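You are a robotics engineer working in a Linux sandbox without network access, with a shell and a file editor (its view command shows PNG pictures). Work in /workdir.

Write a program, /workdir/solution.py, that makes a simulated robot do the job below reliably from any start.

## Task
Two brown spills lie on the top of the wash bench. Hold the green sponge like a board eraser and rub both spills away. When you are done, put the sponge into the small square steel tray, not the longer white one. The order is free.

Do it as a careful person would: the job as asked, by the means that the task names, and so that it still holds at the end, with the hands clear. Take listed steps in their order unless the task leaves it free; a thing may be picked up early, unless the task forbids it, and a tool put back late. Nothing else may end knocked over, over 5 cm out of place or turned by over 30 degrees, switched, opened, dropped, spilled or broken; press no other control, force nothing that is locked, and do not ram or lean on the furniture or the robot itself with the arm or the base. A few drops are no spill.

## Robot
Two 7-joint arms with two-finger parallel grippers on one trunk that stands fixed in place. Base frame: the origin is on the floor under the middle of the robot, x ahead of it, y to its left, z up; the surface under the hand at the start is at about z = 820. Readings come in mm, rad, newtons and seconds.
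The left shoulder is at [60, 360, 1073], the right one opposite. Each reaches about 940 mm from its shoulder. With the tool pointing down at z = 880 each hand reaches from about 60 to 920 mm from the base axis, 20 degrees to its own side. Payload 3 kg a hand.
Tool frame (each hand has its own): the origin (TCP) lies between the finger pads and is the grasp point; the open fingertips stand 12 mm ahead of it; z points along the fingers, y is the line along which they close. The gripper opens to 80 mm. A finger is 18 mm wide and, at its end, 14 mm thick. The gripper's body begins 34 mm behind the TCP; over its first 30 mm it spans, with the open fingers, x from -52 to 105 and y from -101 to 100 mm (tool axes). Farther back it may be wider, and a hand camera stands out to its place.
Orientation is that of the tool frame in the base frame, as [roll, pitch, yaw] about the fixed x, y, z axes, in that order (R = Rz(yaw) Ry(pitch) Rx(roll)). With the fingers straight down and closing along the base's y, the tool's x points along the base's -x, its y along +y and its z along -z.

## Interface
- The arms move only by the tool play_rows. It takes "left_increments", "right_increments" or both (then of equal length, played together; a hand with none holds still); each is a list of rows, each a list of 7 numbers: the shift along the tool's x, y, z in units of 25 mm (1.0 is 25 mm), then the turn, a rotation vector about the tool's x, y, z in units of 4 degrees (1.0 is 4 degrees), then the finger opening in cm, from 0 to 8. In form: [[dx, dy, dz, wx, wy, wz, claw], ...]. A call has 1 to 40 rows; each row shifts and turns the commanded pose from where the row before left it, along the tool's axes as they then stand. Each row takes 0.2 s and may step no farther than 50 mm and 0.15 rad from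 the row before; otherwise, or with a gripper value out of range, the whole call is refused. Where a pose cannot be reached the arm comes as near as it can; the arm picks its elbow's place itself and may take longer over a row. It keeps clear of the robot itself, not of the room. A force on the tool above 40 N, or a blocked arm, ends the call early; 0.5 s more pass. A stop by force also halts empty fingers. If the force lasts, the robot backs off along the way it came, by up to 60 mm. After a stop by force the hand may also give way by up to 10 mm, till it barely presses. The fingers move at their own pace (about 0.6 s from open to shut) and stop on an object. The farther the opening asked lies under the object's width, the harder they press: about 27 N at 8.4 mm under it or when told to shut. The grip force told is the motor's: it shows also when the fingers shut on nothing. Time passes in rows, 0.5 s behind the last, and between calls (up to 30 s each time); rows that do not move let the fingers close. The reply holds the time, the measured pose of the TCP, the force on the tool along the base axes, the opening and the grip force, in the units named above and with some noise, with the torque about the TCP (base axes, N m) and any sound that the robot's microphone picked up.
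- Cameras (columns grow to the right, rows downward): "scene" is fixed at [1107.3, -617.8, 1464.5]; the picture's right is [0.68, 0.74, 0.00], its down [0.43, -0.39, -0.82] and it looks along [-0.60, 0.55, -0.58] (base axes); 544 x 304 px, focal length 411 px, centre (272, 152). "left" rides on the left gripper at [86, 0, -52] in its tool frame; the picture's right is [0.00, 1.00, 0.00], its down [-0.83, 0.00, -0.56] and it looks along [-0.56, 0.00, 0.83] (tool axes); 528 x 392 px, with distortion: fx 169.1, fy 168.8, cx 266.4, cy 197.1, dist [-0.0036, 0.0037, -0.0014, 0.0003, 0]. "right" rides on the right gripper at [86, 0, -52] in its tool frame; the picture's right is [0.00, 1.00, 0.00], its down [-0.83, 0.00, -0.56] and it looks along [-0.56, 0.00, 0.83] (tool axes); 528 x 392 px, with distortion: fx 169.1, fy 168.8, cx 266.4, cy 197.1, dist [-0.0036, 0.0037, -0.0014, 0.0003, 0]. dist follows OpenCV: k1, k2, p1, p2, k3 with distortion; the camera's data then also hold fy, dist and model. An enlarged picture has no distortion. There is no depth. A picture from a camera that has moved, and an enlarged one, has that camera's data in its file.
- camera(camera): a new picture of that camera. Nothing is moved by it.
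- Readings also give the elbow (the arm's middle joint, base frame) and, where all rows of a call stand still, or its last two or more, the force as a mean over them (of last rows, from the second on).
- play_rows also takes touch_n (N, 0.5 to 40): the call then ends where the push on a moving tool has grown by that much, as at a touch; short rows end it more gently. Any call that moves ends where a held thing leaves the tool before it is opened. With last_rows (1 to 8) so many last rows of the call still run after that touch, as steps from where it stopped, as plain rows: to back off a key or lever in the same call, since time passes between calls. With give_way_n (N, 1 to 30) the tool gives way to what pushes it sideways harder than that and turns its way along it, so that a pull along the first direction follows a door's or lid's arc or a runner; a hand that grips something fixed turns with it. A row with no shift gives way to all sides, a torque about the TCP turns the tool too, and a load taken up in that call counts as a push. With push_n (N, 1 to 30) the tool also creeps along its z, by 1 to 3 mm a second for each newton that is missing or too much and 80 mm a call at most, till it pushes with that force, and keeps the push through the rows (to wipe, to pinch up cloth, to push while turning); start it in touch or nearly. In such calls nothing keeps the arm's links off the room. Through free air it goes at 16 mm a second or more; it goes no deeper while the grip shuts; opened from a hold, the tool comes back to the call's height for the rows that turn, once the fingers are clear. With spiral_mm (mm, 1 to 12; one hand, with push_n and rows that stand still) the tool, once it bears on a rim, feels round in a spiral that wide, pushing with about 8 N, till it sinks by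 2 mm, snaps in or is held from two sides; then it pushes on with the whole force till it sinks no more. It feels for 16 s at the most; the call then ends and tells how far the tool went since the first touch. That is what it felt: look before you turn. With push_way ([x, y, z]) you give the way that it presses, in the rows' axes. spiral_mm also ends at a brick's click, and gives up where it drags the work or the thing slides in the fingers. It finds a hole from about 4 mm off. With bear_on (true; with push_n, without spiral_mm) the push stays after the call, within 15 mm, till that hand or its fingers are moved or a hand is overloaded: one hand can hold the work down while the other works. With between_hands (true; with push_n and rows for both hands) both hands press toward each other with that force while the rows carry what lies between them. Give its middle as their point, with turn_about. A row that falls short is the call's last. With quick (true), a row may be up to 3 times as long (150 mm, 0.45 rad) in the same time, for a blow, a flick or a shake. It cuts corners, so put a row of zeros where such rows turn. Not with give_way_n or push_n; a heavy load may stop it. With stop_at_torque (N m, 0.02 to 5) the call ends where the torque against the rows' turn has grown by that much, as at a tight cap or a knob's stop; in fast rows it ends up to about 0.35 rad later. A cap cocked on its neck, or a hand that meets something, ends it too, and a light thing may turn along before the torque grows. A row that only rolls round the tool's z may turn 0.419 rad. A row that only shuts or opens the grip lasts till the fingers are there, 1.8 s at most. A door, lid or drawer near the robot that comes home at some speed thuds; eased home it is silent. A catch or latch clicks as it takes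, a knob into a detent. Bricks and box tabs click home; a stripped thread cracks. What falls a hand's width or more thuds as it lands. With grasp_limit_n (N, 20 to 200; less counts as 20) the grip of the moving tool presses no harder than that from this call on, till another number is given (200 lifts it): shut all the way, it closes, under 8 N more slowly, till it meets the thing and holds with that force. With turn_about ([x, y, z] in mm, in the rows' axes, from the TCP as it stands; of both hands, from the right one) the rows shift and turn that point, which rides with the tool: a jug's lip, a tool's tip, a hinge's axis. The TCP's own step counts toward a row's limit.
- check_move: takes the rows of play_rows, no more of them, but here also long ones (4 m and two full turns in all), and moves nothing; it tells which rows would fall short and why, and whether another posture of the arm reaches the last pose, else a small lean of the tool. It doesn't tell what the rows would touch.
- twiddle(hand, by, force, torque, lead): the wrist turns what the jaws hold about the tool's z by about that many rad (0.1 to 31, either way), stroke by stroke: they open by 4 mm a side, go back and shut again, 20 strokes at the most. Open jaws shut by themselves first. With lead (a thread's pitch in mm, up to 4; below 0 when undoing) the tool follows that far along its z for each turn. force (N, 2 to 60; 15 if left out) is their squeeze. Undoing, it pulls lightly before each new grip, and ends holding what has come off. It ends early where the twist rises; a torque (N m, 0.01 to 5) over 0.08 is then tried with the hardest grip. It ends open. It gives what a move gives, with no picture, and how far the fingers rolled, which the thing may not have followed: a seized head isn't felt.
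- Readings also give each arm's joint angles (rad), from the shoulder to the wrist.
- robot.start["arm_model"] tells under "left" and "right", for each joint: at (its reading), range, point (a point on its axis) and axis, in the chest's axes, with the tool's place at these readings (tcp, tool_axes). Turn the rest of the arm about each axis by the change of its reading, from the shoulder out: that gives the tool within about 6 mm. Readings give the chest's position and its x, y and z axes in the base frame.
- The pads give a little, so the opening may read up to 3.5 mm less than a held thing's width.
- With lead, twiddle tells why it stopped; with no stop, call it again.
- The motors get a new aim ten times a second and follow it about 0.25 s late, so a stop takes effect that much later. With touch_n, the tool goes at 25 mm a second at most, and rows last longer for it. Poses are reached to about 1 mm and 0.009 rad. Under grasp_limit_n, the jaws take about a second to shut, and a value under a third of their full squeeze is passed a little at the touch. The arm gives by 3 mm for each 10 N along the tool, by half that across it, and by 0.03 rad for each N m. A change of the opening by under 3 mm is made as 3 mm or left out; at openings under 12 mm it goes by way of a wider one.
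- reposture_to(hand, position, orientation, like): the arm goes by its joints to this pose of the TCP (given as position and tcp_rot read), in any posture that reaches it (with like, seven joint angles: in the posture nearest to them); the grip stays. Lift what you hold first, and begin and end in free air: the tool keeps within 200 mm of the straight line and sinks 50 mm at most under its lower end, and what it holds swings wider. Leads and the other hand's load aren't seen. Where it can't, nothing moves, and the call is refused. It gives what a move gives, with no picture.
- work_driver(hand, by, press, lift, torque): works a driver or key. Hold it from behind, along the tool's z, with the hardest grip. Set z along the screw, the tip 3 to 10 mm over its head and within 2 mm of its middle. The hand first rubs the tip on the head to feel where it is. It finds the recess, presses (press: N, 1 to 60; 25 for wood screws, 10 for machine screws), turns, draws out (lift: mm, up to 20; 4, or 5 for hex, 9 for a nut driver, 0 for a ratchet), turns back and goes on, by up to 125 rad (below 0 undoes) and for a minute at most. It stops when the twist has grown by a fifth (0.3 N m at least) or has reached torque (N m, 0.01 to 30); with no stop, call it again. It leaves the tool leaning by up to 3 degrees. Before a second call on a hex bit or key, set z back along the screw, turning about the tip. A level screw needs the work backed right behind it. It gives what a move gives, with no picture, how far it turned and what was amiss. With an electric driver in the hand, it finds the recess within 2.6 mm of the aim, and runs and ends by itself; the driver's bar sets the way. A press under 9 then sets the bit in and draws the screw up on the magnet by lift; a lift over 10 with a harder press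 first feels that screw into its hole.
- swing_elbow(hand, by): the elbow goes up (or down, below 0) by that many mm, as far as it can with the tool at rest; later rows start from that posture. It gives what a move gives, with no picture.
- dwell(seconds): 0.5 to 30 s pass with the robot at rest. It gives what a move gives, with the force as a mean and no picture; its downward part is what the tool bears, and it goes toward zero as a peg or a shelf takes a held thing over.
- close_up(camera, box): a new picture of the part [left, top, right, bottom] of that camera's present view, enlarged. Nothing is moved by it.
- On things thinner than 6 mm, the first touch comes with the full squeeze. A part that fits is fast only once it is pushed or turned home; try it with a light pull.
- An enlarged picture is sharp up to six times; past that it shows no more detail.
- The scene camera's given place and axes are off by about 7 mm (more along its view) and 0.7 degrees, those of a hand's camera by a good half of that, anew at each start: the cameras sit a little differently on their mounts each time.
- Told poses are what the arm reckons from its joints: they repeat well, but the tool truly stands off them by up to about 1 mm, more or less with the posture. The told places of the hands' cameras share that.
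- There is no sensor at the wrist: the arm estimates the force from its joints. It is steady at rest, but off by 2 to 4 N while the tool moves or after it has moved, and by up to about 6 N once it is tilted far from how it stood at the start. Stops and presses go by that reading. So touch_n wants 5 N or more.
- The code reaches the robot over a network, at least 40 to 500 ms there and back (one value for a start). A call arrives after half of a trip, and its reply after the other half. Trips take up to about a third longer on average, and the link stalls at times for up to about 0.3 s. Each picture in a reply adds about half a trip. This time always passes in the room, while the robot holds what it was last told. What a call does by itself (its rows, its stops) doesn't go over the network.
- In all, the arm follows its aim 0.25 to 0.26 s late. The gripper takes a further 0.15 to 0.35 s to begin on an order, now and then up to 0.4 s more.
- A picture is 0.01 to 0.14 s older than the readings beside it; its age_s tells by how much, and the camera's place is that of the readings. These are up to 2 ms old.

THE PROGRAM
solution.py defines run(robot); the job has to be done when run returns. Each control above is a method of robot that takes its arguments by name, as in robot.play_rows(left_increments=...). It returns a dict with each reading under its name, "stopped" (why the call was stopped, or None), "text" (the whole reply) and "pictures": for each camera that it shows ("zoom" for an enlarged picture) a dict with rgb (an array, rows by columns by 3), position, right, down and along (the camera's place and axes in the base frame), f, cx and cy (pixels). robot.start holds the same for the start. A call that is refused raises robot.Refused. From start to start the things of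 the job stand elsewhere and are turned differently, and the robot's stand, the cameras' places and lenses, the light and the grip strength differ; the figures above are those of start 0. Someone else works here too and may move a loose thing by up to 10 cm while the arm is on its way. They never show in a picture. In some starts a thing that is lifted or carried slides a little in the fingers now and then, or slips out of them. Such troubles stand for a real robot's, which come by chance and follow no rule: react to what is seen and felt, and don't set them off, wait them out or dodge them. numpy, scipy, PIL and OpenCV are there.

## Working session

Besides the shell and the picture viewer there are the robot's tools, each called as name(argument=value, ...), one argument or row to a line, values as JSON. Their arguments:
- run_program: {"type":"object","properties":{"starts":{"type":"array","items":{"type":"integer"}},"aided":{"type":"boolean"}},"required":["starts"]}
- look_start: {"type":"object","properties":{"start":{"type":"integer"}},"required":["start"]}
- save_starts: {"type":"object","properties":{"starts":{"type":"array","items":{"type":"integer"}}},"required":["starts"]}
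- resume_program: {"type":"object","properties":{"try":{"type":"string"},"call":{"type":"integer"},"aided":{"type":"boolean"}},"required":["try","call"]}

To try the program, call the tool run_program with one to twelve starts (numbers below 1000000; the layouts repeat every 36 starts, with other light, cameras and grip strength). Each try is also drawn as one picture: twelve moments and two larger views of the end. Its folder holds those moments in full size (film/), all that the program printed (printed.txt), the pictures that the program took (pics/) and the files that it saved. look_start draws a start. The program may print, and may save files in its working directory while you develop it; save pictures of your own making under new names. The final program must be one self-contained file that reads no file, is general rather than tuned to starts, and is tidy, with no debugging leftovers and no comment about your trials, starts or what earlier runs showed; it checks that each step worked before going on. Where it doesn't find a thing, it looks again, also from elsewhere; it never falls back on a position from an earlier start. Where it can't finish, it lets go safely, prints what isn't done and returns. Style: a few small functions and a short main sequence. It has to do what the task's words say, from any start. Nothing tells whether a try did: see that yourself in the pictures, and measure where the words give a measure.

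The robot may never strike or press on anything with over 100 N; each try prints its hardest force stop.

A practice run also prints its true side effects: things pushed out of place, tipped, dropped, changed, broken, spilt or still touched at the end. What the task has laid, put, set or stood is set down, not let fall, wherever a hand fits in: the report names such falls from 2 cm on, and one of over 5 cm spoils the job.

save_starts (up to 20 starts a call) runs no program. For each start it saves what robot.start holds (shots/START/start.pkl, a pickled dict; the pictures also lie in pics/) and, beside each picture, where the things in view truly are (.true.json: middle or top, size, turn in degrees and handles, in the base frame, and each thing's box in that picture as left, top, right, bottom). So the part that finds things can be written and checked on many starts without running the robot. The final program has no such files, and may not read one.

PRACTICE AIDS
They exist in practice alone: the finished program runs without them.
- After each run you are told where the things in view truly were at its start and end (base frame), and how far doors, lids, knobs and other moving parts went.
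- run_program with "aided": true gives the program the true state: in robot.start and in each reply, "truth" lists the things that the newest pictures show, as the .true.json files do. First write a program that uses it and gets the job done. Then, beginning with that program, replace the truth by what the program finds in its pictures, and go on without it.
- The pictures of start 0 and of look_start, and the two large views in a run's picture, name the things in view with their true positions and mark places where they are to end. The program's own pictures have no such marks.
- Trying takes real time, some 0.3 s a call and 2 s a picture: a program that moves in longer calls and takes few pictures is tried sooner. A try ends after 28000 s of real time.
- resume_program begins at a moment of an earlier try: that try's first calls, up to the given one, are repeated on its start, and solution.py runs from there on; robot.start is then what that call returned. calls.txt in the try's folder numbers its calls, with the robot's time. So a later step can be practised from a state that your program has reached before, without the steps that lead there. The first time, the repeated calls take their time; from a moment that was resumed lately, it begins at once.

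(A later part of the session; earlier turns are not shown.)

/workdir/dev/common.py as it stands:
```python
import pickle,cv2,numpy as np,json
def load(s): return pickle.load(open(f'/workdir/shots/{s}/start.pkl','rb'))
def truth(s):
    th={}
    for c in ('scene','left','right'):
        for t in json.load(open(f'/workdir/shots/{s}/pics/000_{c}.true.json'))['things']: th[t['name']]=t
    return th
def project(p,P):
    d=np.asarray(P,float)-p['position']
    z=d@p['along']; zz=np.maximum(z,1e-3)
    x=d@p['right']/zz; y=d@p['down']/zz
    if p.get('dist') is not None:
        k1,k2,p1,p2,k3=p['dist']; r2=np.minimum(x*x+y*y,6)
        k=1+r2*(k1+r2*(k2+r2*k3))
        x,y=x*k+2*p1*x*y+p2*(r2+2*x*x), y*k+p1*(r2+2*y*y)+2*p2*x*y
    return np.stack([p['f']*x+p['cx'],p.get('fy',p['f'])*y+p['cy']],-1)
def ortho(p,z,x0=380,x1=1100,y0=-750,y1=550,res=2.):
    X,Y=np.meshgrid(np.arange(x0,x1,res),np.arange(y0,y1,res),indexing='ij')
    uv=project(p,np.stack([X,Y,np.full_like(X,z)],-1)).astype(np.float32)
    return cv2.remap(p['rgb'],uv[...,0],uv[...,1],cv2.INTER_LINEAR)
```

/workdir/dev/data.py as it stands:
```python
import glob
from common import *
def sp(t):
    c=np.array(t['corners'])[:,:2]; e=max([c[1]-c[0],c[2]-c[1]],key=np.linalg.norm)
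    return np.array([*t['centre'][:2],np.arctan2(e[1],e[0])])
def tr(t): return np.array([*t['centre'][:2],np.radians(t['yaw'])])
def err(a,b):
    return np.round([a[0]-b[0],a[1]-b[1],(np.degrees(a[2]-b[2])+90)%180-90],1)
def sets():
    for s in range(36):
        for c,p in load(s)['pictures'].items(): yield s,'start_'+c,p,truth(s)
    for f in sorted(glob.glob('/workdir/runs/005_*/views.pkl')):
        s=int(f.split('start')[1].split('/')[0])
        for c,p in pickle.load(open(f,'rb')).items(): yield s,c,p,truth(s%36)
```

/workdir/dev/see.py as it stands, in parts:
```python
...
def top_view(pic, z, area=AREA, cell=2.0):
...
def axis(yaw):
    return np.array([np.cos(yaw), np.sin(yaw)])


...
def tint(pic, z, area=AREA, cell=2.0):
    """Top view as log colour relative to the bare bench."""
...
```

View /workdir/dev/m.png

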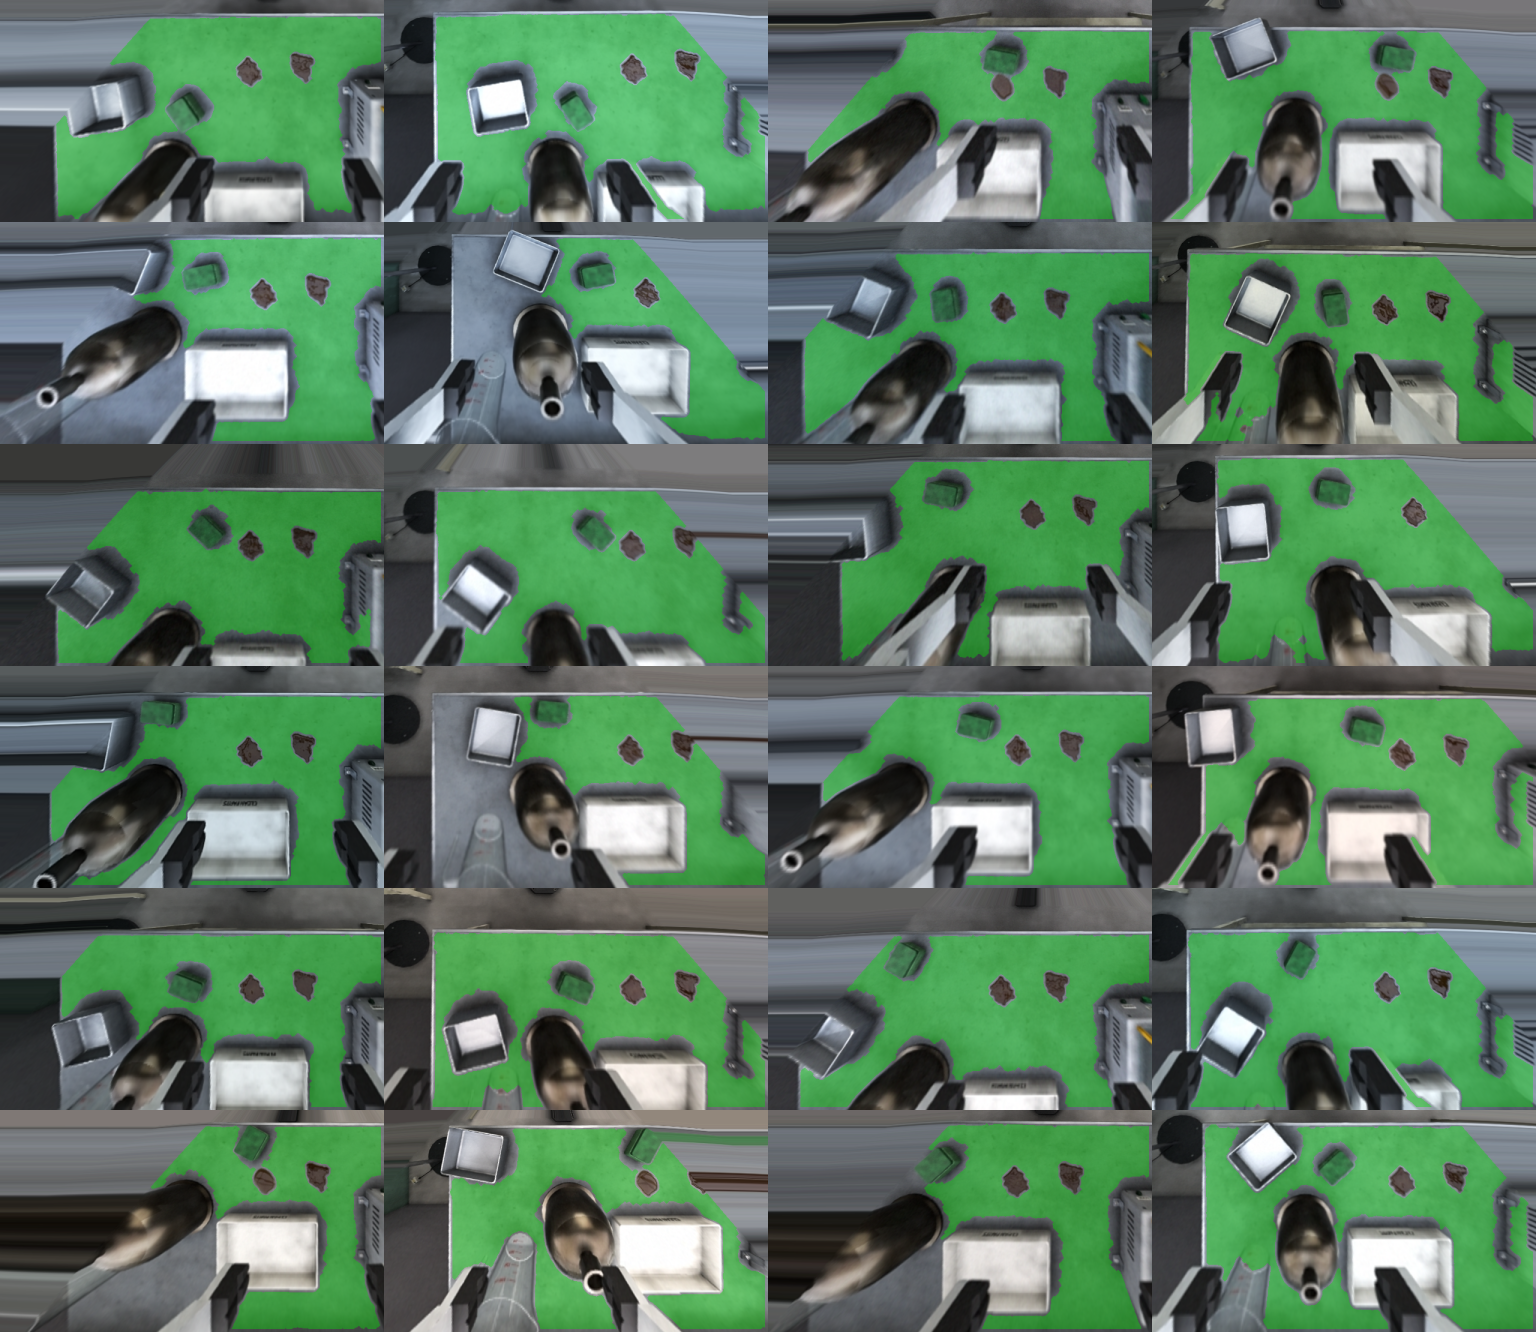

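```bash
cd /workdir; cat >> dev/see.py <<'E'


def tall_things(pics):
    dark = True
    for pic in pics:
        for z in (825, 860, 895):
            t, seen, xy = tint(pic, z)
            warm = (t[..., 0] - t[..., 2] > 0.2) & (t[..., 2] < 0.1)
            dark = dark & (~seen | ((t[..., 2] < -0.55) | warm) & (t[..., 1] - t[..., 0] < 0.3))
    dark = ndimage.distance_transform_edt(~dark) * 2 < 8
    labels, n = ndimage.label(ndimage.distance_transform_edt(ndimage.binary_fill_holes(dark)) * 2 > 40)
    labels[np.isin(labels, np.r_[labels[0], labels[:, 0], labels[:, -1]])] = 0
    return ndimage.distance_transform_edt(labels == 0) * 2 - 32, xy
E
cat > dev/t4.py <<'E'
import sys,time; sys.path.insert(0,'dev')
from data import *
import see
CAS={0:(939,-190),8:(1032,-190)}
ims=[]
S=[(s,load(s)['pictures']) for s in range(36)]+[(int(f.split('start')[1].split('/')[0]),pickle.load(open(f,'rb'))) for f in sorted(glob.glob('/workdir/runs/005_*/views.pkl'))]
for s,P in S:
    th=truth(s%36)
    d,xy=see.tall_things([P['right'],P['left']])
    t=th.get('smeared pump casing',{}).get('centre',CAS.get(s%36))
    at=lambda p:int(d[int((p[0]-380)/2),int((p[1]+760)/2)])
    print(s,None if t is None else [at(t[:2]+150*see.axis(a))-75 for a in np.radians([90,135,180,225,270])],'sp',at(th['sponge']['centre']),'tr',at(th['drip tray']['centre']),end=' | ')
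    if s>=36 or s in(8,13,15,22,24,30):
        im=see.top_view(P['right'],820)[0][:,:,::-1].copy(); im[abs(d)<2]=(0,0,255)
        if t is not None: cv2.circle(im,(int((t[1]+760)/2),int((t[0]-380)/2)),38,(0,255,255))
        ims.append(cv2.resize(im.astype(np.uint8),None,fx=.6,fy=.6,interpolation=cv2.INTER_AREA))
cv2.imwrite('dev/m.png',np.vstack([np.hstack(ims[i:i+4]) for i in range(0,16,4)]))
print()
def rd(f):
    p={k:np.array(v) if isinstance(v,list) else v for k,v in json.load(open(f+'.json')).items()}; p['rgb']=cv2.imread(f+'.png')[:,:,::-1]; return p
for n,c in ((42,(719,70)),(53,(719,70)),(64,(719,70)),(75,(719,70)),(87,(698,249)),(98,(698,249)),(109,(698,249)),(119,(698,249))):
    p=rd(f'runs/004_start8/pics/{n:03d}_left')
    rgb,seen,xy=see.top_view(p,820,(c[0]-70,c[0]+70,c[1]-70,c[1]+70))
    L=np.log(cv2.GaussianBlur(rgb,(0,0),2)+8); w=L[...,0]-L[...,2]; r=np.hypot(*(xy-c).transpose(2,0,1)); ok=seen&(L[...,1]-L[...,0]<.15)
    w-=np.median(w[ok&(r>55)]); print(n,np.percentile(w[ok&(r<45)],[5,50,90,99]).round(3),np.percentile(w[ok&(r>55)],[1,99]).round(3))
E
python3 dev/t4.py
```

```text
0 [22, -21, -27, -4, -5] sp 104 tr 207 | 1 [1, -9, -23, -13, -7] sp 202 tr 288 | 2 [-5, -14, -20, -4, -5] sp 239 tr 282 | 3 [-1, -22, -24, -4, -5] sp 299 tr 218 | 4 [-5, -3, -17, -4, 1] sp 155 tr 197 | 5 [1, -12, -31, -23, -5] sp 205 tr 143 | 6 [-1, -9, -16, -7, -3] sp 171 tr 161 | 7 [1, -9, -13, -4, -5] sp 177 tr 200 | 8 [865, 761, 653, 608, 670] sp 783 tr 490 | 9 [3, -14, -21, -3, -10] sp 138 tr 190 | 10 None sp 210 tr 169 | 11 [-1, -10, -15, -6, -4] sp 216 tr 158 | 12 None sp 278 tr 215 | 13 [-3, -26, -16, -6, -7] sp 321 tr 222 | 14 [3, -3, -10, 3, -9] sp 158 tr 196 | 15 [814, 720, 607, 541, 583] sp 585 tr 390 | 16 [3, -12, -15, 2, -11] sp 222 tr 372 | 17 None sp 250 tr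 167 | 18 [-5, -3, -21, -9, -5] sp 172 tr 158 | 19 [3, -17, -21, -7, -11] sp 174 tr 203 | 20 [-9, -20, -19, -6, 5] sp 296 tr 175 | 21 [-3, -17, -17, -5, -9] sp 249 tr 217 | 22 None sp 235 tr 227 | 23 [1, -15, -29, -20, -18] sp 240 tr 149 | 24 None sp 106 tr 167 | 25 None sp 184 tr 230 | 26 [26, -13, -31, -3, -5] sp 72 tr 232 | 27 None sp 117 tr 202 | 28 [-1, -19, -20, -11, 1] sp 174 tr 161 | 29 None sp 95 tr 269 | 30 [-7, 4, -11, -14, -3] sp 243 tr 257 | 31 [-1, -12, -22, -4, -7] sp 173 tr 170 | 32 None sp 200 tr 317 | 33 [-1, -10, -19, -12, -1] sp 123 tr 178 | 34 None sp 343 tr 309 | 35 [5, -12, -17, -8, -5] sp 174 tr 239 | 36 [-14, -13, -17, 6, -7] sp 114 tr 218 | 37 [1, 1, -19, -6, -13] sp 205 tr 292 | 38 [-9, -5, -17, -3, 0] sp 247 tr 200 | 39 [-5, -16, -19, -8, 1] sp 305 tr 214 | 40 [-11, -5, -17, -5, -1] sp 155 tr 194 | 41 [-5, -17, -20, -6, -3] sp 196 tr 162 | 42 [1, -4, -12, -7, -5] sp 177 tr 165 | 44 [5, -9, -23, -4, -7] sp 66 tr 234 | 45 [1, -7, -19, -12, -7] sp 140 tr 187 | 47 [9, -4, -8, -2, -13] sp 222 tr 239 | 
42 [0.023 0.097 0.132 0.138] [-0.021  0.032]
53 [0.004 0.023 0.041 0.045] [-0.023  0.022]
64 [-0.007  0.005  0.013  0.017] [-0.02   0.023]
75 [-0.009  0.004  0.011  0.015] [-0.024  0.021]
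87 [0.011 0.103 0.128 0.14 ] [-0.014  0.045]
98 [0.007 0.027 0.048 0.055] [-0.015  0.021]
109 [-0.002  0.01   0.021  0.025] [-0.014  0.022]
119 [-0.005  0.009  0.019  0.022] [-0.014  0.02 ]
```

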